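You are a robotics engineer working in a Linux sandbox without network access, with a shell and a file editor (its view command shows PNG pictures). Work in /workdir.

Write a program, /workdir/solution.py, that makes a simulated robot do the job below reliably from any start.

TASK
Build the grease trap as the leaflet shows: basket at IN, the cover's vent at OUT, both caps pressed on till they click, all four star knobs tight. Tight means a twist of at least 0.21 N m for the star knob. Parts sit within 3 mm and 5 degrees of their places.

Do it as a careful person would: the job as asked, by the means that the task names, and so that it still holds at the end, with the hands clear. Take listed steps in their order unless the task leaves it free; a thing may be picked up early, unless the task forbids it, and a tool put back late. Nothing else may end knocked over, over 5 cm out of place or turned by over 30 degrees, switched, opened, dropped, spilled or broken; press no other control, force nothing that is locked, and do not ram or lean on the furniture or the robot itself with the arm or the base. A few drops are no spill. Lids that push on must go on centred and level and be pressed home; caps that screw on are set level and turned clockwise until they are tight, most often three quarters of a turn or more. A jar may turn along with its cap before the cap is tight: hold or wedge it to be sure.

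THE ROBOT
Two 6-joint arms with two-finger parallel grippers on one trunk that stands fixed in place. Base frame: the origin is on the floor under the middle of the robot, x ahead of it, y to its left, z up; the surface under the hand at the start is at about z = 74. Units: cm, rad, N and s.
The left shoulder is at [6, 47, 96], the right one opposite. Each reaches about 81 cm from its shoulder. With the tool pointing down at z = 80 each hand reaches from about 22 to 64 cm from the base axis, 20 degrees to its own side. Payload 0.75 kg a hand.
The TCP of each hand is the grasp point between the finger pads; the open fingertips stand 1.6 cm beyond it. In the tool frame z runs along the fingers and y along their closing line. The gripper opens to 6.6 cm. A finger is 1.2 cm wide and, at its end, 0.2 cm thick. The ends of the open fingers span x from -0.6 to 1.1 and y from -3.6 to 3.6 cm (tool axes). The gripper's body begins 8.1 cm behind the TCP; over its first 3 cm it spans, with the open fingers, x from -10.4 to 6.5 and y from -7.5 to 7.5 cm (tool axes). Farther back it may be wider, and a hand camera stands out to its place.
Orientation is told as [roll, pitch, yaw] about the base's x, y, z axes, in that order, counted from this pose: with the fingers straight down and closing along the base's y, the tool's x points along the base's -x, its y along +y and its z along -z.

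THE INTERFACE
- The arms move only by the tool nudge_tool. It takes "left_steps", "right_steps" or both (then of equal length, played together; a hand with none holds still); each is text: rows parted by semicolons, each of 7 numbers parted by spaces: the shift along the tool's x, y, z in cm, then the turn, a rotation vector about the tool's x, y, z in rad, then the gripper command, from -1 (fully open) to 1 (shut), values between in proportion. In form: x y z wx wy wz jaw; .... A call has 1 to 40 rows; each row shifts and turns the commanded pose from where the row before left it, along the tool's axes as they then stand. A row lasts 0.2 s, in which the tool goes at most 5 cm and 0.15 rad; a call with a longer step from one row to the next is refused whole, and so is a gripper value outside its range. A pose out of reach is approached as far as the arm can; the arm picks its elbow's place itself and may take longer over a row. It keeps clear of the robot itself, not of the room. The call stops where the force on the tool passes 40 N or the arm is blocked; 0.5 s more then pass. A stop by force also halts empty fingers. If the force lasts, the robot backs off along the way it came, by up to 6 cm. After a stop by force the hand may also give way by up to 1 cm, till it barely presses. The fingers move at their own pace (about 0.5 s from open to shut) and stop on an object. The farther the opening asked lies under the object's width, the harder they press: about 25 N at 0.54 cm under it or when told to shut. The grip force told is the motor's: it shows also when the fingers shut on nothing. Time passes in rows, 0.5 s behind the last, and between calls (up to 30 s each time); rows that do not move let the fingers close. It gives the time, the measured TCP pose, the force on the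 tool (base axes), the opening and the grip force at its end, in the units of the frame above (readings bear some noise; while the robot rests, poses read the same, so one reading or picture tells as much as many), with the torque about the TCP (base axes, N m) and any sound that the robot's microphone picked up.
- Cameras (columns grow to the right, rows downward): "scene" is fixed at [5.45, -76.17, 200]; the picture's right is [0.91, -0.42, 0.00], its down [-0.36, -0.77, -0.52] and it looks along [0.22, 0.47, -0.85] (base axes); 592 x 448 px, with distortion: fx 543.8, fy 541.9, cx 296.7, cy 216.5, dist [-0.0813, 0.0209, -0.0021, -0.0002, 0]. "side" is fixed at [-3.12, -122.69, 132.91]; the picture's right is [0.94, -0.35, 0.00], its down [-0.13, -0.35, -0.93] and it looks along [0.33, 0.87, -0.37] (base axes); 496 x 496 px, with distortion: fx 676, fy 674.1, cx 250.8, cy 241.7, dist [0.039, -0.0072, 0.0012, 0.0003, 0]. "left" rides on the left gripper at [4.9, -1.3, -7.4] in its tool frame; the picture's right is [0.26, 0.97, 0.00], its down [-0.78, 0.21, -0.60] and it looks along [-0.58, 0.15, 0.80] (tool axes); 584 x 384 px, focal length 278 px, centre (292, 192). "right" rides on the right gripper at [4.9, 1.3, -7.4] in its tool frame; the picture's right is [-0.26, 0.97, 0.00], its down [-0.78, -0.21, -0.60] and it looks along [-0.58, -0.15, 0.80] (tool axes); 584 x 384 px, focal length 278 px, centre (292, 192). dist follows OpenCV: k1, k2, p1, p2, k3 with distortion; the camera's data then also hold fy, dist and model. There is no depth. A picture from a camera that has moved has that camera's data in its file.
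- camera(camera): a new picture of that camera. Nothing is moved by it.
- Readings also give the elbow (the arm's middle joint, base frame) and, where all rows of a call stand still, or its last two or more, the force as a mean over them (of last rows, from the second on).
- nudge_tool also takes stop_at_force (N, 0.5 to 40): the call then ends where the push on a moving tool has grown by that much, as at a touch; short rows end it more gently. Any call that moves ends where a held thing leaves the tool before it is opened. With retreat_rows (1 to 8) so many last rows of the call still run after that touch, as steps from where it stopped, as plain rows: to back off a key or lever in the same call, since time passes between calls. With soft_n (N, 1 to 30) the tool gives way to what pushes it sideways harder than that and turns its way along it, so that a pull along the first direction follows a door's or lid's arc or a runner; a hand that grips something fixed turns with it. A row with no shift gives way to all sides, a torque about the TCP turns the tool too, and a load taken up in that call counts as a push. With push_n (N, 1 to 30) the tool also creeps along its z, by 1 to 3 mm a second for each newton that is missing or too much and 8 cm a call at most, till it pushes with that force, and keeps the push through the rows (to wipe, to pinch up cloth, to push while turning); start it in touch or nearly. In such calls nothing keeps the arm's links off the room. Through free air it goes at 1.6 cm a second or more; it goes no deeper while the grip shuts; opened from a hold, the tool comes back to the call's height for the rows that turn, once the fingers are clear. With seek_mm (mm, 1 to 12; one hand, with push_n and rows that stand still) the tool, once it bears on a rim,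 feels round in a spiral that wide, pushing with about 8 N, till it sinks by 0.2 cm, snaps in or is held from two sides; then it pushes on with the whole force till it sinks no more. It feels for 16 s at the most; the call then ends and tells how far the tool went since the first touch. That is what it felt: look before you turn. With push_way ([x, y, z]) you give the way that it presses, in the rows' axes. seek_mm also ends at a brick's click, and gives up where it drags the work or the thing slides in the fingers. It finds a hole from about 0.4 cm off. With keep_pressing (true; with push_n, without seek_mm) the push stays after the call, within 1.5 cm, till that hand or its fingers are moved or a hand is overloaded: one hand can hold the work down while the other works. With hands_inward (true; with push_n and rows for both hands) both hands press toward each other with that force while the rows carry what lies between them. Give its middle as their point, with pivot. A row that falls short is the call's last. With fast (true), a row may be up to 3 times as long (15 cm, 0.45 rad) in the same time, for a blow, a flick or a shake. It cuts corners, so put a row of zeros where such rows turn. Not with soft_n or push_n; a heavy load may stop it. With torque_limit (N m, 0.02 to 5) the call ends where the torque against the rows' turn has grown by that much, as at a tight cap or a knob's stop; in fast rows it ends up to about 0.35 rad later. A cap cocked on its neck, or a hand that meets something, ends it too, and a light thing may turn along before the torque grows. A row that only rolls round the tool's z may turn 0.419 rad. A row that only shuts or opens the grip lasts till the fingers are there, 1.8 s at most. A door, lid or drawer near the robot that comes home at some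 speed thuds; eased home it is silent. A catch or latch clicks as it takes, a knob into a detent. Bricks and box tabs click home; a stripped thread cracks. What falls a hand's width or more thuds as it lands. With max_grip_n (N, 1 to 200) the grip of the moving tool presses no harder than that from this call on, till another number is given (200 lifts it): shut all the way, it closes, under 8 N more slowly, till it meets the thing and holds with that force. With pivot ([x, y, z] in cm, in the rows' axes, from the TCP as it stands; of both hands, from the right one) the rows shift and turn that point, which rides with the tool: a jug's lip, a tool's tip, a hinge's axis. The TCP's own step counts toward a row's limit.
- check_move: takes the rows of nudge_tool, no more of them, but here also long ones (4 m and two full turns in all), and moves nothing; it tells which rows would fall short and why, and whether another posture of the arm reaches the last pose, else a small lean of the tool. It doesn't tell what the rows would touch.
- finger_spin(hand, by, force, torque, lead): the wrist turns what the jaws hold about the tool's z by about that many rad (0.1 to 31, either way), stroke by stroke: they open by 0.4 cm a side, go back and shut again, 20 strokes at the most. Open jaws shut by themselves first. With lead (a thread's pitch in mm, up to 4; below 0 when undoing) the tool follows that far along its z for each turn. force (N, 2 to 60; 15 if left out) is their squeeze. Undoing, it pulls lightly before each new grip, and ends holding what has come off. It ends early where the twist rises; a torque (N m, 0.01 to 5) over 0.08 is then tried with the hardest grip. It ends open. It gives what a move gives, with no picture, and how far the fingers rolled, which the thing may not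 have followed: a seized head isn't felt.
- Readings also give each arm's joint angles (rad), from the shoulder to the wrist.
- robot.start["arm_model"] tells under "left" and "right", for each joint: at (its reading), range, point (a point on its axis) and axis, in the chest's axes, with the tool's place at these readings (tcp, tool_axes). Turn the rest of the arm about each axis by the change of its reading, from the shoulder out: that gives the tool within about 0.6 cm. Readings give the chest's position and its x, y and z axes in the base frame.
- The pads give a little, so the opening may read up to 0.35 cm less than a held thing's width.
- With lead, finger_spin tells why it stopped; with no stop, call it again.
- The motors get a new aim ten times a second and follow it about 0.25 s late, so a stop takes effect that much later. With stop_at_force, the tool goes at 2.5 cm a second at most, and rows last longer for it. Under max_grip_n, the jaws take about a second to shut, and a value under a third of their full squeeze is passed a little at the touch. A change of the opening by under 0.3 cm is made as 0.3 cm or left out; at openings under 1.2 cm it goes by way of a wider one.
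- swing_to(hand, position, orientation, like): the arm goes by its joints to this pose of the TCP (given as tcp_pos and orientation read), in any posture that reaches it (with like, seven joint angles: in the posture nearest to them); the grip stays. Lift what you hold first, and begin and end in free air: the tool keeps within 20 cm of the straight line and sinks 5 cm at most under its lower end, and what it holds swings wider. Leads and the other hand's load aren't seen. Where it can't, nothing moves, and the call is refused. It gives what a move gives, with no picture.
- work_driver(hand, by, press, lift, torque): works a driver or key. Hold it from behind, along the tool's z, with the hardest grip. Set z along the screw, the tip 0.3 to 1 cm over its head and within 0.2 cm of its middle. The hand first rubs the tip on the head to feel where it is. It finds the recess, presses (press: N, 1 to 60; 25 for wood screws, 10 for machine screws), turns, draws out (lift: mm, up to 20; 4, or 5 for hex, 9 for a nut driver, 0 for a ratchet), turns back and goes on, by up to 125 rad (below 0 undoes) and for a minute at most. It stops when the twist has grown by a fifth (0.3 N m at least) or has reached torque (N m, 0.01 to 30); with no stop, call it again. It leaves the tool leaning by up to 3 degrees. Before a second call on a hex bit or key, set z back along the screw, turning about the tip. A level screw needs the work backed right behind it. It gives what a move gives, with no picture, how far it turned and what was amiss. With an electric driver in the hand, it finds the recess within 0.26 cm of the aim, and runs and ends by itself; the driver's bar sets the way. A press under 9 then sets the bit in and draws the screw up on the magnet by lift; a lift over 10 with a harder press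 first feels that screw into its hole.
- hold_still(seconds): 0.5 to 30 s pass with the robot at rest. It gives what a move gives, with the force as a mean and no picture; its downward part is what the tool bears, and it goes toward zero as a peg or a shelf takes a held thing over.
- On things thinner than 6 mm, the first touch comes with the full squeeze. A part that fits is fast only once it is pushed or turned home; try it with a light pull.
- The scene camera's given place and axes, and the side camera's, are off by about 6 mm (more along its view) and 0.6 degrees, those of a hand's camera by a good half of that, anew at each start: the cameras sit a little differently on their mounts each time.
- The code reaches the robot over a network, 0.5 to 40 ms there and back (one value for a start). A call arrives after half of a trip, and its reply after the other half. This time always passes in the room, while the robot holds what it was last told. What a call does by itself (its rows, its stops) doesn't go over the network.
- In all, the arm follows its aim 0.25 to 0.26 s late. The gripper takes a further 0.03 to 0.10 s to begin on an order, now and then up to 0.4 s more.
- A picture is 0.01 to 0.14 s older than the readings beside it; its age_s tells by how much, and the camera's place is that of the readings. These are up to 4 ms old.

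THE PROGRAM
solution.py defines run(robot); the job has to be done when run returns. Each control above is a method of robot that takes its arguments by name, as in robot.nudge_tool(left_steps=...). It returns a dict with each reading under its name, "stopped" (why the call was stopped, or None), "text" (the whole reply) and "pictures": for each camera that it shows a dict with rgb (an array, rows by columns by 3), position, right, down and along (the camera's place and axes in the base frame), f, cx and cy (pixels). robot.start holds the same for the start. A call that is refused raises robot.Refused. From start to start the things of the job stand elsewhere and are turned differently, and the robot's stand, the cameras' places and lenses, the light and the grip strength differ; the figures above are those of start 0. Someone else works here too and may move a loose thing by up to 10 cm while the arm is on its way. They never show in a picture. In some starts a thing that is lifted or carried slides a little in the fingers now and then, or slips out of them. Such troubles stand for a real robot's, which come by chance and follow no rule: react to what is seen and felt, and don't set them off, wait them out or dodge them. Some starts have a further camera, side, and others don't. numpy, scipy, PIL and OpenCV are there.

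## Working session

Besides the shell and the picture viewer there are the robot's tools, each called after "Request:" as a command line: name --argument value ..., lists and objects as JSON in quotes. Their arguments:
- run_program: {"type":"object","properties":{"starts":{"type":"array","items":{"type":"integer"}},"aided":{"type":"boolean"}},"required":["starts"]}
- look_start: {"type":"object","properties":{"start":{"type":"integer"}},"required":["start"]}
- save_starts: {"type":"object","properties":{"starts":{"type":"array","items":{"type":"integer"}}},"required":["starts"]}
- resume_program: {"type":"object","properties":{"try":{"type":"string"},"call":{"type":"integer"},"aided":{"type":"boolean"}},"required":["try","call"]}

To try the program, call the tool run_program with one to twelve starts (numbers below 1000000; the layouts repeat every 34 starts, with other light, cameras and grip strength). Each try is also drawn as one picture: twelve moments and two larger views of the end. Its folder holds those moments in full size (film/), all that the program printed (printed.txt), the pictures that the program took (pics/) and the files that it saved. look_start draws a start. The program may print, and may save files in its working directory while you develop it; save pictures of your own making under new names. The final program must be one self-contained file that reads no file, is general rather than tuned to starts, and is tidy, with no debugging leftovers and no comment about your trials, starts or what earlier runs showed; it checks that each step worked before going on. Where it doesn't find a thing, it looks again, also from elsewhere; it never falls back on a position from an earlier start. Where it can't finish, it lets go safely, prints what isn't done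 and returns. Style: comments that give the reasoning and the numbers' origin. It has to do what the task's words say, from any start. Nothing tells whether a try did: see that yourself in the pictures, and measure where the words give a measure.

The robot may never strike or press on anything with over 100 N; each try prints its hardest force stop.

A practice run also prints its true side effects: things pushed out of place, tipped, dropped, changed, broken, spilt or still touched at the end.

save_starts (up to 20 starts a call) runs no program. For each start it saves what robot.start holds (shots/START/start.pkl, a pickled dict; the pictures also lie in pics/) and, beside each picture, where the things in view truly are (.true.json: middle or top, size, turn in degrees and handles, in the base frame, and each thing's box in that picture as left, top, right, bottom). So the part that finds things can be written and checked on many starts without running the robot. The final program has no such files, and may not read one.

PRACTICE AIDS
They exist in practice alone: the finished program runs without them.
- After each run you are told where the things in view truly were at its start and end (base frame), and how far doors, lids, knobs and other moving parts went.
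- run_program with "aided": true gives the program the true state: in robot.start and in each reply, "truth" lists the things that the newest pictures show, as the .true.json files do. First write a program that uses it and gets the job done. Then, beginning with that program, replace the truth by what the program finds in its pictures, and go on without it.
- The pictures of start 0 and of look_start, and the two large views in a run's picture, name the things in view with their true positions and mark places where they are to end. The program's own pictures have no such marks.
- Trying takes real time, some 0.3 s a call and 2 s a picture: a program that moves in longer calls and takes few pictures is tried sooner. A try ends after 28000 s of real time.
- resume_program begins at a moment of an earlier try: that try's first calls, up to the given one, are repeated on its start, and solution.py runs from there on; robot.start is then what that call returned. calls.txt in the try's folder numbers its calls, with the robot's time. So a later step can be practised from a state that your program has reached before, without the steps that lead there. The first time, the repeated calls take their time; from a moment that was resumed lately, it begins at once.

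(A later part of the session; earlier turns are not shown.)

```bash
cd /workdir; cat dev/m9_plan.py dev/ma_station.py
```

```text
from m8_world import *
# ======================================================================================
# Planning: which grasp serves both where a part lies and where it has to go, and where the tank should stand.
# ======================================================================================
BACK = 4.5                                      # the hand comes in and leaves along its fingers, from this far


class Step:
    """A part and its seat in the tank's frame. Counted from there upward, it first meets its guides at `mouth`
    and is clear of the tank at `clear`. A knob is turned clockwise by `twist` to start its thread."""

    def __init__(self, name, x, y, z, mouth, clear, twist=0.0):
        self.name, self.seat, self.mouth, self.clear = name, shift(x, y, z), mouth, clear
        self.turns = [np.eye(4), turn(-twist * Z)] if twist else [np.eye(4)]
        count = 12 if twist else KINDS[name].turns
        self.seats = np.array([self.seat @ turn(Z * k * 2 * np.pi / count) for k in range(count)])


# In the leaflet's order.
STEPS = [Step("basket", CRADLE, 0, FLOOR, 12.5, 14.0),
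         *(Step(name, x, 0, FLOOR, 12.5, 14.5) for name, x in zip(("weir plate", "scum plate") * 2, SLOTS)),
         Step("inlet pipe", -NOTCH, 0, 6.4, 6.4, 8.2), Step("outlet tee", NOTCH, 0, 6.4, 6.4, 12.8),
         Step("rodding cap", VENT, 0, 10.3, 0.7, 3.8), Step("cover", 0, 0, RIM, 1.4, 3.5),
         *(Step("star knob", x, y, RIM + LID, 0.9, 2.8, twist=0.6) for x, y in STUDS),
         Step("vent cap", VENT, 0, RIM + 0.85, 1.0, 2.8)]


def pinches(points, closings, along, width, most, beyond=(0.0,), cost=0.0):
    """Grasps that close on a point along one of these axes. The fingers point `along`, leaned by up to `most`
    degrees round the closing axis, and the point lies so many cm beyond the TCP. The first of each is best."""
    grasps = []
    for point, closing, lean, depth, s in product(points, closings, np.arange(-most, most + 1, 7.5), beyond, BOTH):
        z = rot(closing * lean * DEG) @ along
        grasps.append((frame(np.c_[np.cross(s * closing, z), s * closing, z], point - depth * z), width,
                       cost + 0.06 * norm(np.subtract(point, points[0])) + 0.6 * abs(depth - beyond[0])))
    return grasps


def bar_pinches(points, across, width, height, beyond):
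    """Grasps on a level bar. For more reach the hand may roll round the bar and pinch it corner to corner."""
    rolls = [(roll, rot(np.cross(across, Z) * roll)) for roll in np.array([0, -10, 10, -20, 20, -30, 30]) * DEG]
    return [grasp for roll, R in rolls
            for grasp in pinches(points, [R @ across], R @ -Z, width * np.cos(roll) + height * abs(np.sin(roll)),
                                 45, [beyond], 2.5 * abs(roll))]


def round_z(count, start=0.0):
    return [rot(Z * (start + k * np.pi / count)) @ X for k in range(count)]


class Grasps:
    """Tool poses in a part's frame, with the width that the fingers meet and what speaks against each."""

    def __init__(self, name, grasps, spare=1.5):
        poses, widths, costs = (np.array(column) for column in zip(*grasps))
        openings = np.minimum(widths + spare, OPEN)
        balls = np.array([placed(hand_balls(opening), pose) for opening, pose in zip(openings, poses)])
        gaps = -SHAPES[name].depth(balls[..., :3].reshape(-1, 3)).reshape(len(poses), -1) - balls[..., 3]
        free = gaps.min(1) > 0.2                # the open hand has to fit round the part itself
        self.poses, self.widths, self.costs, self.openings, self.balls = (
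            a[free] for a in (poses, widths, costs, openings, balls))


TOP_EDGE = pinches([(0, y, 11.3) for y in (0, -2, 2, -4, 4)], [X], -Z, 0.4, 45, [0.2])
GRASPS = {
    "tank": Grasps("tank", [grasp for x, y in product(BOTH, BOTH)
                            for grasp in pinches([(x * NOTCH, y * 4.9, 11.6)], [X], -Z, 0.3, 30, [0.2])], 1.8),
    "closed tank": Grasps("closed tank", pinches([(0, 0, RIM + 3.5)], [Y], -Z, 1.36, 45)),
    "basket": Grasps("basket", bar_pinches([(0, y, 11.25) for y in (0, -2, 2)], X, 1.2, 1.1, 0.3)),
    "weir plate": Grasps("weir plate", TOP_EDGE, 1.4),
    "scum plate": Grasps("scum plate", TOP_EDGE, 1.4),
    "inlet pipe": Grasps("inlet pipe", pinches([(0, y, 5.5) for y in (0, -1, 1)], [X], -Z, 1.1, 45, [0.7, 1.0])
                         + pinches([(x, 0, 2.6) for x in (-1.8, 1.8)], [Y], -Z, 3.2, 180, [0.3, 0.9], 0.6)),
    "outlet tee": Grasps("outlet tee",
                         pinches([(RISER, 0, z) for z in (2.6, 3.6, 1.0)], [Y], -Z, 3.2, 180, [0.2, 0.8])
                         + pinches([(0, y, 5.5) for y in (0, -1.6, 1.6)], [X], -Z, 1.1, 90, [0.7])
                         + pinches([(RISER, 0, z) for z in (-1.0, -3.0)], round_z(8), -Z, 3.2, 180, [0.5], 0.3)),
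    "rodding cap": Grasps("rodding cap", pinches([(0, 0, 1.55)], round_z(6), -Z, 3.66, 45, [0.9, 1.15])),
    "vent cap": Grasps("vent cap", pinches([(0, 0, 0.95)], round_z(6), -Z, 2.84, 45, [0.9, 1.1, 1.3])),
    "star knob": Grasps("star knob", pinches([(0, 0, 1.1)], round_z(3, np.pi / 6), -Z, 2.75, 45, [0.8, 1.0, 1.2])),
    "cover": Grasps("cover", bar_pinches([(0.1, 0, 3.5)], Y, 1.36, 1.05, 0.0)),
}


class Planner(World):
    def grasp_costs(self, arm, thing, poses, rise, chosen=None):
        """For a thing at each of these poses, the cost of each grasp as far as the arm's reach decides:
        it has to come in along the fingers and to rise this far. Infinite where it cannot."""
        grasps = GRASPS[thing.name]
        tools = poses[:, None] @ grasps.poses[slice(None) if chosen is None else chosen]
        lean = np.arccos(np.clip(-tools[..., 2, 2], -1, 1))
        costs = np.full(lean.shape, np.inf)
        steep = lean < 58 * DEG
        tools = tools[steep]
        margin = np.min([arm.margin(T) for T in (tools, tools @ shift(-BACK * Z), shift(rise * Z) @ tools)], 0)
        costs[steep] = np.where(margin > 0.02, 0.9 * lean[steep] ** 2 + 2.5 * np.maximum(0.3 - margin, 0)
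                                + 0.04 * np.abs(arm.joints(tools)[:, 5]), np.inf)
        return costs

    def crowding(self, thing, pose, chosen, others):
        """What it costs that the open hand comes near to other things in these grasps; infinite if it meets one."""
        grasps = GRASPS[thing.name]
        balls = placed(grasps.balls[chosen].reshape(-1, 4), pose).reshape(len(chosen), -1, 4)
        back = np.pad(-(pose @ grasps.poses[chosen])[:, None, :3, 2], ((0, 0), (0, 0), (0, 1)))
        gaps = self.gaps(np.concatenate([balls + cm * back for cm in (0, 1.5, BACK)], 1), others)
        return np.where(gaps.min(1) > 0.08, 12 * (np.maximum(1 - gaps, 0) ** 2).mean(1), np.inf)

    def usable(self, arm, thing, poses, rise, chosen=None):
        """The whole cost of each grasp for the thing at each of these poses."""
        costs, others = self.grasp_costs(arm, thing, poses, rise, chosen), self.others(thing)
        index = np.arange(costs.shape[1]) if chosen is None else np.asarray(chosen)
        for pose, row in zip(poses, costs):
            reached = np.flatnonzero(np.isfinite(row))
            if len(reached):
                row[reached] += self.crowding(thing, pose, index[reached], others)
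        return costs

    def rise_for(self, thing):
        """How far a thing has to be lifted to come free."""
        heights = np.arange(1.5, 15, 1.0)
        gaps = self.gaps(placed(thing.kind.balls, np.array([shift(h * Z) @ thing.pose for h in heights])),
                         self.others(thing)).min(1)
        return heights[np.argmax(gaps > min(0.9, gaps.max() - 0.01))]

    def own_costs(self, thing):
        """What speaks against each grasp in itself, and for being like one that has failed."""
        grasps = GRASPS[thing.name]
        return grasps.costs + sum(1.5 * np.exp(-np.linalg.norm(grasps.poses - grasps.poses[k], axis=(1, 2)) ** 2 / 2)
                                  for k in thing.misses)

    def choose(self, step, without=()):
        """The loose part for a step that is easiest to take."""
        def cost(thing):
            return min((self.usable(arm, thing, thing.pose[None], 3.0)[0] + self.own_costs(thing)).min()
                       for arm in self.arms)

        loose = [thing for thing in self.named(step.name) if thing.seat is None and thing not in without]
        return min(loose, key=cost) if len(loose) > 1 else loose[0]

    def plan(self, thing, step):
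        """The next move of a part: (arm, grasp, pose to put it at, whether that is its seat in the tank).
        Where no grasp serves at both ends, the part is first set down so that it can be taken anew."""
        own, goals, best = self.own_costs(thing), self.tank.pose @ step.seats, (np.inf,)
        takes = {arm: self.usable(arm, thing, thing.pose[None], self.rise_for(thing))[0] + own for arm in self.arms}
        puts = {arm: 1.5 * np.max([self.usable(arm, thing, goals @ way, step.clear) for way in step.turns], 0)
                for arm in self.arms}
        for arm in self.arms:
            costs = takes[arm] + puts[arm]
            goal, grasp = np.unravel_index(np.argmin(costs), costs.shape)
            best = min(best, (costs[goal, grasp], arm, grasp, goals[goal], True), key=lambda plan: plan[0])
        if best[0] > 2.6 and "plate" not in thing.name:             # a plate does not stand by itself
            best = min(best, self.plan_stop(thing, takes, {arm: puts[arm].min(0) + own for arm in self.arms}),
                       key=lambda plan: plan[0])
        if best[0] > 9:
            raise Setback(f"no grasp reaches the {thing.name} and its place")
        return best[1:]

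    def resting_places(self, thing):
        """Poses in which a thing would lie steadily: on the table, on one board or on the cover."""
        kind, others = thing.kind, self.others(thing)
        rests = [rest for rest in kind.rests if abs(tilt_of(rest) - 58 * DEG) < 0.04 or abs(rest[2, 1]) > 0.9
                 ] if thing.name == "outlet tee" else [np.eye(4)]
        turned = np.array([turn(Z * yaw) @ rest for rest in rests
                           for yaw in np.arange(0, 2 * np.pi / kind.turns - 0.01, np.pi / 6)])
        pitch = 3.0 if kind.shape.radius > 3 else 2.0
        poses = []
        for support in [None, *self.named("rack", "board", "closed tank")]:
            if support:
                top = support.shape.solids[0].corners.max(0)
                cells = np.mgrid[-top[0]:top[0]:pitch, -top[1]:top[1]:pitch, top[2]:top[2] + 1]
                spots = apply(support.pose, cells.reshape(3, -1).T)
            else:
                spots = np.mgrid[25:62:pitch, -60:60:pitch, TABLE:TABLE + 1].reshape(3, -1).T
            for spot in spots:
                at = shift(spot) @ turned
                points = placed(kind.balls, at)[..., :3] - spot
                feet = spot + np.where(points[..., 2:] < 0.4, points, 0) * (0.2 if thing.name == "cover" else 1)
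                if support:
                    inside = (top[:2] - np.abs(apply(inv(support.pose), feet)[..., :2])).min(-1)
                else:
                    inside = np.min([self.on_table(feet), *(-board.shape.depth(
                        apply(inv(board.pose), feet + 0.4 * Z).reshape(-1, 3)).reshape(len(at), -1)
                        for board in self.named("rack", "board"))], 0)
                poses += list(at[inside.min(1) > 1.0])
        poses = np.array(poses)
        balls = placed(kind.balls, poses)       # its underside is raised, so that the support does not count
        balls[..., 2] = np.maximum(balls[..., 2], balls[..., 2].min(1, keepdims=True) + 1.5)
        return poses[self.gaps(balls, others).min(1) > 1.3]

    def on_table(self, points):
        """How far points lie inside the part of the table that is known for sure: where things have lain."""
        return -(points[..., :2] @ self.table[:, :2].T + self.table[:, 2]).max(-1)

    def plan_stop(self, thing, takes, puts):
        """The best place to set a thing down between a grasp that takes it and one that builds it in."""
        places, best = self.resting_places(thing), (np.inf,)
        for first, second in product(takes, puts):
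            pairs = [(arm, costs, np.argsort(costs)[:min(60, np.isfinite(costs).sum())])
                     for arm, costs in ((first, takes[first]), (second, puts[second]))]
            if not len(places) or not all(len(chosen) for _, _, chosen in pairs):
                continue
            hopes = sum((self.grasp_costs(arm, thing, places, 3.0, chosen) + costs[chosen]).min(1)
                        for arm, costs, chosen in pairs) + 0.01 * np.linalg.norm(places[:, :3, 3] - thing.middle, axis=1)
            for k in np.argsort(hopes)[:40]:
                if hopes[k] + 1.0 < best[0]:
                    down, up = (self.usable(arm, thing, places[[k]], 3.0, chosen)[0] + costs[chosen]
                                for arm, costs, chosen in pairs)
                    best = min(best, (down.min() + up.min() + 1.0, first, pairs[0][2][np.argmin(down)], places[k], False),
                               key=lambda plan: plan[0])
        return best
from m9_plan import *
# ======================================================================================
# Stations. Neither arm reaches all over the tank from above, so the tank is drawn to where they do.
# ======================================================================================
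UPRIGHT_REACH = 56.5                            # from the shoulder, for a hand that turns a knob without leaning


def level_poses(places):
    """Poses on the table for rows of x, y and yaw."""
    poses = np.tile(np.eye(4), (len(places), 1, 1))
    poses[:, :3, :3] = Rotation.from_rotvec(np.outer(places[:, 2], Z)).as_matrix()
    poses[:, :3, 3] = np.c_[places[:, :2], np.full(len(places), STAND)]
    return poses


def place_of(T):
    return np.array([T[0, 3], T[1, 3], yaw_of(T)])


def haul(a, b):
    """How far the tank's ends travel between places."""
    return np.linalg.norm((b - a)[..., :2], axis=-1) + 13 * np.abs(wrap((b - a)[..., 2]))


class Stations(Planner):
    def leeway(self, places):
        """How far the tank at these places is from meeting a loose thing, or from leaving the table."""
        points = np.vstack([apply(thing.pose, thing.kind.balls[:, :3]) for thing in self.things
                            if thing is not self.tank and thing.seat is None])
        points = points[np.abs(points[:, 1]) < 36]
        half = np.c_[np.where(points[:, 2] > TABLE + 6, 15.6, 13), np.where(points[:, 2] > TABLE + 11, 9.9, 8)]
        poses = level_poses(places)
        gaps = [(np.abs((points - part[:, None, :3, 3]) @ part[:, :3, :2]) - half).max(2).min(1)
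                for part in np.array_split(poses, len(poses) // 200 + 1)]
        feet = placed(np.array([(x * 13, y * 8, 0, 0) for x, y in product(BOTH, BOTH)], float), poses)
        return np.minimum(np.concatenate(gaps) - 1.2, self.on_table(feet).min(1) + 1.0)

    def rate_stations(self):
        """List the places where the tank can stand, and what each step would cost with the tank there."""
        places = np.mgrid[33:60:1.5, -14:17:1.5, -np.pi:np.pi - 0.01:np.pi / 18].reshape(3, -1).T
        self.stations = places[self.leeway(places) > 0]
        things = []
        for step in STEPS:
            things.append(self.choose(step, things))
        self.station_costs = np.array([self.rate(thing, step) for thing, step in zip(things, STEPS)]).T

    def rate(self, thing, step):
        poses = level_poses(self.stations)
        grasps, turns, seats = GRASPS[thing.name], thing.kind.turns, poses @ step.seat
        alike = np.array([thing.pose @ turn(Z * k * 2 * np.pi / turns) for k in range(turns)])
        own = grasps.costs + self.crowding(thing, self.tank.pose @ step.seat, np.arange(len(grasps.costs)),
                                           [(self.tank.shape, self.tank.pose)])
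        fitting, best = np.flatnonzero(own < own.min() + (0.01 if turns > 2 else 2)), np.inf
        for arm in self.arms:
            takes = self.usable(arm, thing, alike, self.rise_for(thing)).min(0)
            # A part can be set down and taken anew, but there is little room for that where both arms reach.
            detour = np.inf if "plate" in thing.name else 2.5 if np.isfinite(takes).any() and thing.name != "cover" else 5
            takes = own[fitting] + np.minimum(takes[fitting], detour)
            good = np.argsort(takes)[:80]
            puts = np.vstack([self.grasp_costs(arm, thing, part, step.clear, fitting[good])
                              for part in np.array_split(seats, 8)])
            best = np.minimum(best, (1.5 * puts + takes[good]).min(1))
        beside = (np.abs(((thing.middle - poses[:, :3, 3])[:, None] @ poses[:, :3, :2])[:, 0]) - (13, 9.9)).max(1)
        best += 0.1 * np.maximum(9 - beside, 0) * (thing.middle[2] < TABLE + 8)        # the hand needs room by the part
        if thing.name == "star knob":
            over = np.maximum(np.min([np.linalg.norm(seats[:, :2, 3] - arm.shoulder[:2], axis=1)
                                      for arm in self.arms], 0) - UPRIGHT_REACH, 0)
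            best += 0.25 * over + 0.04 * over ** 2
        return np.minimum(best, 12)

    def best_station(self, costs):
        """Where the tank should go for steps with these costs, with at most one more move to come; None to stay."""
        def effort(a, b):
            return 1.3 + 0.03 * haul(a, b)

        places, here, totals = self.stations, place_of(self.tank.pose), costs.sum(1)
        for k in range(1, costs.shape[1]):
            tails = costs[:, k:].sum(1)
            later = np.argsort(tails)[:30]
            totals = np.minimum(totals, costs[:, :k].sum(1) + (effort(places[:, None], places[later]) + tails[later]).min(1))
        nearest, best = np.argmin(haul(here, places)), np.argmin(totals + effort(here, places))
        if haul(here, places[nearest]) > 3 or totals[best] + effort(here, places[best]) < totals[nearest]:
            return places[best]

    def station_for(self, thing, step):
        """The best station at which a plan for this part is sure to be found; None if that is where the tank is."""
        costs, here = self.station_costs[:, STEPS.index(step):].copy(), self.tank.pose
        costs[:, 0] = self.rate(thing, step)
        for _ in range(8):
            goal = self.best_station(costs)
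            self.set_tank(here if goal is None else level_poses(goal[None])[0])
            try:
                self.plan(thing, step)
                return goal
            except Setback:
                costs[haul(place_of(self.tank.pose), self.stations) < 6, 0] += 8
            finally:
                self.set_tank(here)
        raise Setback(f"no grasp reaches the {thing.name} and its place")

    def way_to(self, goal):
        """Places of the tank, a cm apart, that lead to the goal: straight, or with a turn at a roomy spot."""
        here, ways = place_of(self.tank.pose), []
        for angle in wrap(goal[2] - here[2]) + np.array([-2 * np.pi, 0, 2 * np.pi]):
            end = np.r_[goal[:2], here[2] + angle]
            spots = np.mgrid[38:57:2.0, -10:13:2.0].reshape(2, -1).T
            if abs(angle) < 4.5:
                ways += [[here, end]] + [[here, np.r_[spot, here[2]], np.r_[spot, end[2]], end] for spot in spots]

        def filled(corners, every):
            return np.vstack([here, *(np.linspace(a, b, int(norm((b - a) * [1, 1, 13]) / every) + 2)[1:]
                                      for a, b in zip(corners, corners[1:]))])

        def cost(corners):
            places = filled(corners, 2.5)
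            return (np.linalg.norm(np.diff(places, axis=0) * [1, 1, 13], axis=1).sum()
                    + 30 * np.maximum(0.5 - self.leeway(places), 0).sum())

        return filled(min(ways, key=cost), 1.0)

    def best_pinch(self, thing, poses):
        """The arm and grasp that draw a thing farthest along these poses, and through how many of them."""
        loose = [(other.shape, other.pose) for other in self.things if other is not thing and other.seat is None]
        best = (-np.inf,)
        for arm in self.arms:
            first = self.usable(arm, thing, poses[:1], 0)[0] + self.own_costs(thing)
            chosen = np.flatnonzero(np.isfinite(first))
            if len(chosen):
                costs = self.grasp_costs(arm, thing, poses, 0, chosen)
                costs += [self.crowding(thing, pose, chosen, loose) for pose in poses]
                # Each cm gained is worth a little, and arriving saves a new grasp.
                worth = (0.06 * np.arange(len(poses)) + (np.arange(len(poses)) == len(poses) - 1))[:, None]
                worth = worth - np.maximum.accumulate(costs) - 0.3 * first[chosen]
                worth[:min(3, len(poses) - 1)] = -np.inf
                last, k = np.unravel_index(np.argmax(worth), worth.shape)
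                best = max(best, (worth[last, k], arm, chosen[k], last + 1), key=lambda pinch: pinch[0])
        if best[0] == -np.inf:
            raise Setback(f"neither hand can draw the {thing.name} on")
        return best[1:]
```

```bash
cd /workdir; cat dev/mb_handle.py dev/mc_insert.py
```

```text
from ma_station import *
# ======================================================================================
# Handling: locating a thing closely, taking it, drawing it along and setting it down.
# ======================================================================================
SEEN = 0.36                                     # right fits find 0.42 to 0.8 of the edges, wrong ones under 0.3


class Handler(Stations):
    def free_arms(self):
        return [arm for arm in self.arms if not arm.held]

    def built_in(self):
        return [thing for thing in self.things if thing.seat is not None]

    def close_views(self, thing, spot):
        """Two pictures of a spot, 30 degrees apart, from as near as shows the whole thing."""
        arm = min(self.free_arms(), key=lambda arm: norm(spot - arm.shoulder))
        distance = min(15 + 1.5 * thing.shape.radius, 35)
        self.make_way(arm, spot)
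        first = self.look_down(arm, spot, distance, thing)
        return [first, self.look_down(arm, spot, distance, thing, first)]

    def recognise(self, thing, views, hint):
        """Set a thing's pose from pictures that show it about where the hint says. False if they do not."""
        near = apply(hint, thing.shape.middle)
        found = fit(thing.shape, hint, spread(0.5, 0.4, 2, 3), views, self.others(thing))
        others = self.besides(thing)
        if not found or found.share < 0.45 or thing.shape.radius < 3:      # small things fit almost anywhere
            found = find(thing.kind, views, others, near, hint) or find(thing.kind, views[::-1], others, near)
        if not found:
            return False
        # What lies about level does so exactly, unless the pictures clearly say otherwise.
        if tilt_of(found.pose) < 12 * DEG:
            loose, upright = (fit(thing.shape, T, spread(0.3, 0.3, tilt, 5), views, others) for T, tilt in (
                (found.pose, 3), (flat(*found.pose[:3, 3], yaw_of(found.pose)), 0.2)))
            found = upright if upright and loose and upright.score > 0.85 * loose.score else found
        self.set_pose(thing, found.pose)
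        return True

    def besides(self, thing):
        """The things that stay where they are if this one is moved."""
        return self.others(thing, *(self.built_in() if thing is self.tank else ()))

    def set_pose(self, thing, pose):
        if thing is self.tank:                  # its ends look alike, but nobody has turned it right round
            self.set_tank(pose if pose[:3, 0] @ thing.pose[:3, 0] > 0 else pose @ ABOUT_FACE)
        elif thing.kind.turns == 12 and tilt_of(pose) > 0.1:        # a round thing: let its x lie level
            thing.pose = pose @ turn(Z * np.arctan2(-pose[2, 0], pose[2, 1]))
        else:
            thing.pose = pose

    def locate(self, thing):
        """Look at a thing where it should be; if it is not there, search the table from there outward."""
        if self.recognise(thing, self.close_views(thing, thing.middle), thing.pose):
            return
        for view in self.sweep(self.free_arms(), thing.middle):
            found = find(thing.kind, [view], self.besides(thing))
            if found:
                self.set_pose(thing, found.pose)
                if self.recognise(thing, self.close_views(thing, thing.middle), thing.pose):
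                    return
        raise Setback(f"the {thing.name} is nowhere to be seen")

    def take(self, arm, thing, grasp):
        """Close the fingers on a thing, after a last look from just behind the grasp."""
        grasps = GRASPS[thing.name]
        grip, width = grasps.poses[grasp], grasps.widths[grasp]
        self.make_way(arm, thing.middle)
        arm.jaw = grasps.openings[grasp]
        self.go(arm, thing.pose @ grip @ shift(-BACK * Z))
        found = fit(thing.shape, thing.pose, spread(0.2, 0.06, 0.5, 1.5), [self.picture(arm)], self.others(thing))
        if not found or found.share < SEEN:
            raise Setback(f"the {thing.name} is no longer where it was")
        if thing is self.tank:
            self.set_tank(found.pose)
        else:
            thing.pose = found.pose
        tool = thing.pose @ grip
        arrived = arm.move(tool @ shift(-3.2 * Z), tool, pace=1.3)
        if arrived:
            arm.settle(tool, 0.12)
            arm.grip(0.0)
        if not arrived or not max(width - 0.45, 0.12) < arm.opening < width + 0.45:
            opening = arm.opening
            thing.misses.append(grasp)
            self.release(arm)
            raise Setback(f"the fingers missed the {thing.name}: they stand {opening:.1f} cm apart")
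        arm.held, arm.hold, arm.width = thing, inv(arm.tool) @ thing.pose, arm.opening
        arm.hold[1, 3] -= apply(arm.hold, grip[:3, 3])[1]           # the fingers draw it to their middle

    def lift(self, arm):
        """Raise the held thing till it is free, as far as the arm reaches."""
        poses = np.array([shift(cm * Z) @ arm.tool for cm in np.linspace(self.rise_for(arm.held), 0.5, 10)])
        if not arm.move(poses[np.argmax(arm.margin(poses) > -0.1)], pace=1.3) or not arm.still_holds():
            raise Setback(f"the {arm.held.name} did not come up")

    def release(self, arm):
        """Open the fingers by 0.7 cm a side and draw them back."""
        self.others()
        arm.held = None
        arm.grip(min(arm.opening + 1.4, OPEN))
        arm.move(arm.tool @ shift(-BACK * Z), pace=1.5)

    def drag(self, goal):
        """Draw the tank to a station by an end wall or the cover's handle, with as many grasps as that needs."""
        tank = self.tank
        for _ in range(8):
            self.locate(tank)
            if haul(place_of(tank.pose), goal) < 1.5:
                return
            poses = level_poses(self.way_to(goal))
            arm, grasp, count = self.best_pinch(tank, poses)
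            self.go(self.other(arm), PARKED)
            self.take(arm, tank, grasp)
            grip = inv(level(tank.pose, tank.pose[2, 3])) @ arm.tool
            poses[:, 2, 3] = tank.pose[2, 3]
            if arm.follow(arm.joints(poses[1:count] @ grip), pace=1.5):
                arm.settle(poses[count - 1] @ grip, 0.3)
            pose = level(arm.tool @ arm.hold, STAND)
            self.release(arm)
            self.set_tank(pose)
from mb_handle import *
# ======================================================================================
# Building in. The free hand's camera watches the part and the tank together, so that what the arms' readings
# are still off by drops out.
# ======================================================================================
# A pinched part can slide along the pads and swivel between them, but hardly move across them (tool axes).
SLIDE = np.diag(np.array([0.25, 0.12, 0.25, 0.8 * DEG, 3 * DEG, 0.8 * DEG]) ** 2)


def about(cov, point, T):
    """A covariance of moves about a point, as one of the pose T."""
    J = np.eye(6)
    J[:3, 3:] = np.cross(np.eye(3), T[:3, 3] - point).T
    return J @ cov @ J.T


def way_in(step, side):
    """A part's poses, told from its seat, from just over the mouth to just inside it."""
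    over, inside = shift((step.mouth + 0.5) * Z), shift(max(step.mouth - 1.3, -0.3) * Z)
    if step.name == "star knob":                # 0.6 cm too deep, the arm presses with about 7 N
        return [over, shift(0.3 * Z), shift(0.2 * Z) @ step.turns[-1]]
    if "plate" not in step.name:
        return [over, inside]
    # A plate has 1.5 mm of play a side. So one corner goes in first, 2 mm off its wall, and is then pressed
    # against that wall while the other corner comes down.
    tilted = turn(-side * 5 * DEG * X, about=(0, side * 7.55, 0))
    return [shift(0, -side * 0.2, step.mouth + 0.5) @ tilted, shift(0, -side * 0.2, step.mouth - 0.65) @ tilted,
            shift(0, side * 0.25, step.mouth - 0.75) @ tilted, shift(0, side * 0.25, step.mouth - 0.9),
            shift(0, side * 0.1, step.mouth - 1.8)]


class Inserter(Handler):
    def fit_held(self, arm, views):
        """Measure how the part sits in the fingers."""
        thing, T = arm.held, arm.tool @ arm.hold
        # A bar that is pinched corner to corner may also roll.
        slide = SLIDE + np.diag([0, 0, 0, (0.4 * arm.hold[1, 2]) ** 2, 0, 0])
        cov = about(in_axes(slide, arm.tool), arm.tool[:3, 3], T)
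        found = fit(thing.shape, T, cov, views, self.others(thing))
        if not found or found.share < 0.45:
            wide = fit(thing.shape, T, 12 * cov, views, self.others(thing), starts=300)
            found = wide if wide and (not found or wide.score > found.score) else found
        if not found or found.share < 0.3:
            raise Setback(f"the {thing.name} is not seen in the fingers")
        thing.pose, arm.hold = found.pose, inv(arm.tool) @ found.pose
        return found

    def register(self, views):
        """Find the tank in these pictures, then correct each camera's pose by how it shows the tank."""
        shape, others = self.tank.shape, self.others(self.tank)
        found = fit(shape, self.tank.pose, spread(0.4, 0.15, 0.3, 1.2), views, others)
        if not found or found.share < SEEN:
            raise Setback("the tank is no longer where it was")
        self.set_tank(found.pose)
        for view in views if len(views) > 1 else ():
            own = fit(shape, found.pose, spread(0.15, 0.15, 0.2, 0.2), [view], others, starts=16)
            if own and own.share > SEEN:
                view.pose = found.pose @ inv(own.pose) @ view.pose

    def sight(self, arm, watched):
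        """Measure the held part against the tank."""
        if arm.held.name == "cover":            # it hides the tank, which the watching hand has seen before
            return self.fit_held(arm, [self.picture(self.other(arm) if watched else arm)])
        views = [self.picture(each) for each in (self.arms if watched else [arm])]
        self.register(views)
        return self.fit_held(arm, views)

    def watch(self, arm, step, seat, tools):
        """Bring the other hand's camera to where it sees the mouth from aside, clear of these poses of the arm."""
        spot = apply(self.tank.pose @ seat, step.mouth * Z)
        own = unit((spot - (tools[0] @ arm.mount)[:3, 3]) * [1, 1, 0])
        balls = arm.balls(arm.joints(tools)).reshape(-1, 4)

        def cost(ways, _):
            lean = np.arccos(-ways[:, 2])
            return 1.5 * np.abs(lean - 0.85) + 0.5 * np.abs(unit(ways * [1, 1, 0]) @ own)

        for extra in (0, 6, 12):
            try:
                return self.look(self.other(arm), spot, min(18 + SHAPES[step.name].radius, 30) + extra, cost,
                                 self.tank, balls)
            except Setback:
                pass

    def set_down(self, arm, pose):
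        """Put the held thing down at a pose in which it rests."""
        thing = arm.held
        self.go(arm, shift(3 * Z) @ pose @ inv(arm.hold))
        self.fit_held(arm, [self.picture(arm)])
        tool = pose @ inv(arm.hold)
        arm.move(shift(1.2 * Z) @ tool, shift(-0.3 * Z) @ tool, pace=0.9)
        self.release(arm)
        thing.pose = pose

    def insert(self, arm, step, seat):
        """Build the held part in and let go of it."""
        thing, partner, high = arm.held, self.other(arm), shift(step.clear * Z)

        def tool(offset):
            return self.tank.pose @ seat @ offset @ inv(arm.hold)

        def off():
            return inv(self.tank.pose @ seat) @ arm.tool @ arm.hold

        def height():
            return apply(off(), thing.shape.middle)[2] - thing.shape.middle[2]

        self.fit_held(arm, [self.picture(arm)])
        tools = np.array([tool(high), tool(np.eye(4))])
        if arm.margin(tools).min() < -0.08:
            raise Setback(f"as it is held, the {thing.name} does not reach its place")
        view = self.watch(arm, step, seat, tools)
        if view:
            self.register([view])
        posture = partner.q
        self.go(arm, tool(high))
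        watched = view and (np.abs(partner.q - posture).max() < 0.05 or self.watch(arm, step, seat, tools))
        self.sight(arm, watched)
        way = max((way_in(step, side) for side in BOTH), key=lambda way: arm.margin(tool(way[0])))
        for attempt in range(4):
            arm.move(tool(shift(max(min(step.clear - step.mouth - 0.5, height() - step.mouth - 0.5), 0) * Z) @ way[0]),
                     tool(way[0]), pace=1.2)
            self.sight(arm, watched)
            arm.settle(tool(way[0]), point=arm.hold[:3, 3])
            if self.enter(arm, step, [tool(offset) for offset in way[1:]], height) and self.is_inside(arm, step, watched, off):
                break
            arm.move(shift((step.mouth + 0.8 - height()) * Z) @ arm.tool, pace=1.0)
        else:
            raise Setback(f"the {thing.name} does not go in")
        if step.mouth > 2:
            arm.move(tool(shift(0.6 * Z)), pace=1.2, stop_at_force=25)
            arm.move(tool(shift(-0.4 * Z)), pace=0.6, bound=True)
            if height() > 0.3:
                arm.push(10)
            if height() > 0.5:
                raise Setback(f"the {thing.name} sticks {height():.1f} cm over its seat")
        self.release(arm)
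        self.confirm(thing, step, seat, [self.picture(each) for each in (self.arms if watched else [arm])])

    def enter(self, arm, step, tools, height):
        """Go on into the mouth. True if the hand has got as low as it then should."""
        arm.move(*tools, pace=0.6, bound=True)
        if step.name == "star knob":            # on the stud's end it stands 0.9 cm high; in the thread, 0.55
            return height() < 0.73
        if step.name.endswith("cap"):
            return arm.push(30, seek_mm=4)
        if height() > step.mouth - 0.7 and step.name in ("cover", "inlet pipe", "outlet tee"):
            arm.push(6, seek_mm=6)
            return height() < step.mouth - 0.5
        return height() < step.mouth - 0.7

    def is_inside(self, arm, step, watched, off):
        """A tall part that has caught on the rim swivels in the fingers, and the hand does not feel that."""
        if step.mouth < 10:
            return True
        self.sight(arm, watched)
        corners = arm.held.shape.corners
        feet = corners[corners[:, 2] < 0.01]
        moves = apply(off(), feet) - feet
        return np.abs(moves[:, :2]).max() < (0.7 if step.name == "basket" else 0.4) and moves[:, 2].max() < step.mouth - 0.6

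    def confirm(self, thing, step, seat, views):
        """See that a part which has been let go sits in its place."""
        if step.name != "cover":
            self.register(views)
        goal = self.tank.pose @ seat @ step.turns[-1]
        if step.name == "star knob":
            goal = goal @ shift(0.55 * Z)
        found = fit(thing.shape, goal, spread(0.25, 0.4, 2, 3), views, self.others(thing))
        if not found or found.share < SEEN:
            raise Setback(f"the {thing.name} is not seen in its place")
        thing.pose = found.pose
        error = apply(inv(goal) @ found.pose, thing.shape.middle) - thing.shape.middle
        if norm(error) > (0.7 if step.name == "cover" else 0.4) or tilt_of(inv(goal) @ found.pose) > 5 * DEG:
            raise Setback(f"the {thing.name} sits {norm(error):.1f} cm off its place")
        thing.seat = inv(self.tank.pose) @ goal
        if step.name == "cover":                # from now on the tank and what is in it count as one thing
            gone = [self.tank, *(t for t in self.built_in() if t.name not in ("inlet pipe", "outlet tee"))]
            self.tank = Thing("closed tank", found.pose @ inv(seat))
            self.things = [self.tank, *(t for t in self.things if t not in gone)]
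        self.set_tank(self.tank.pose)
```

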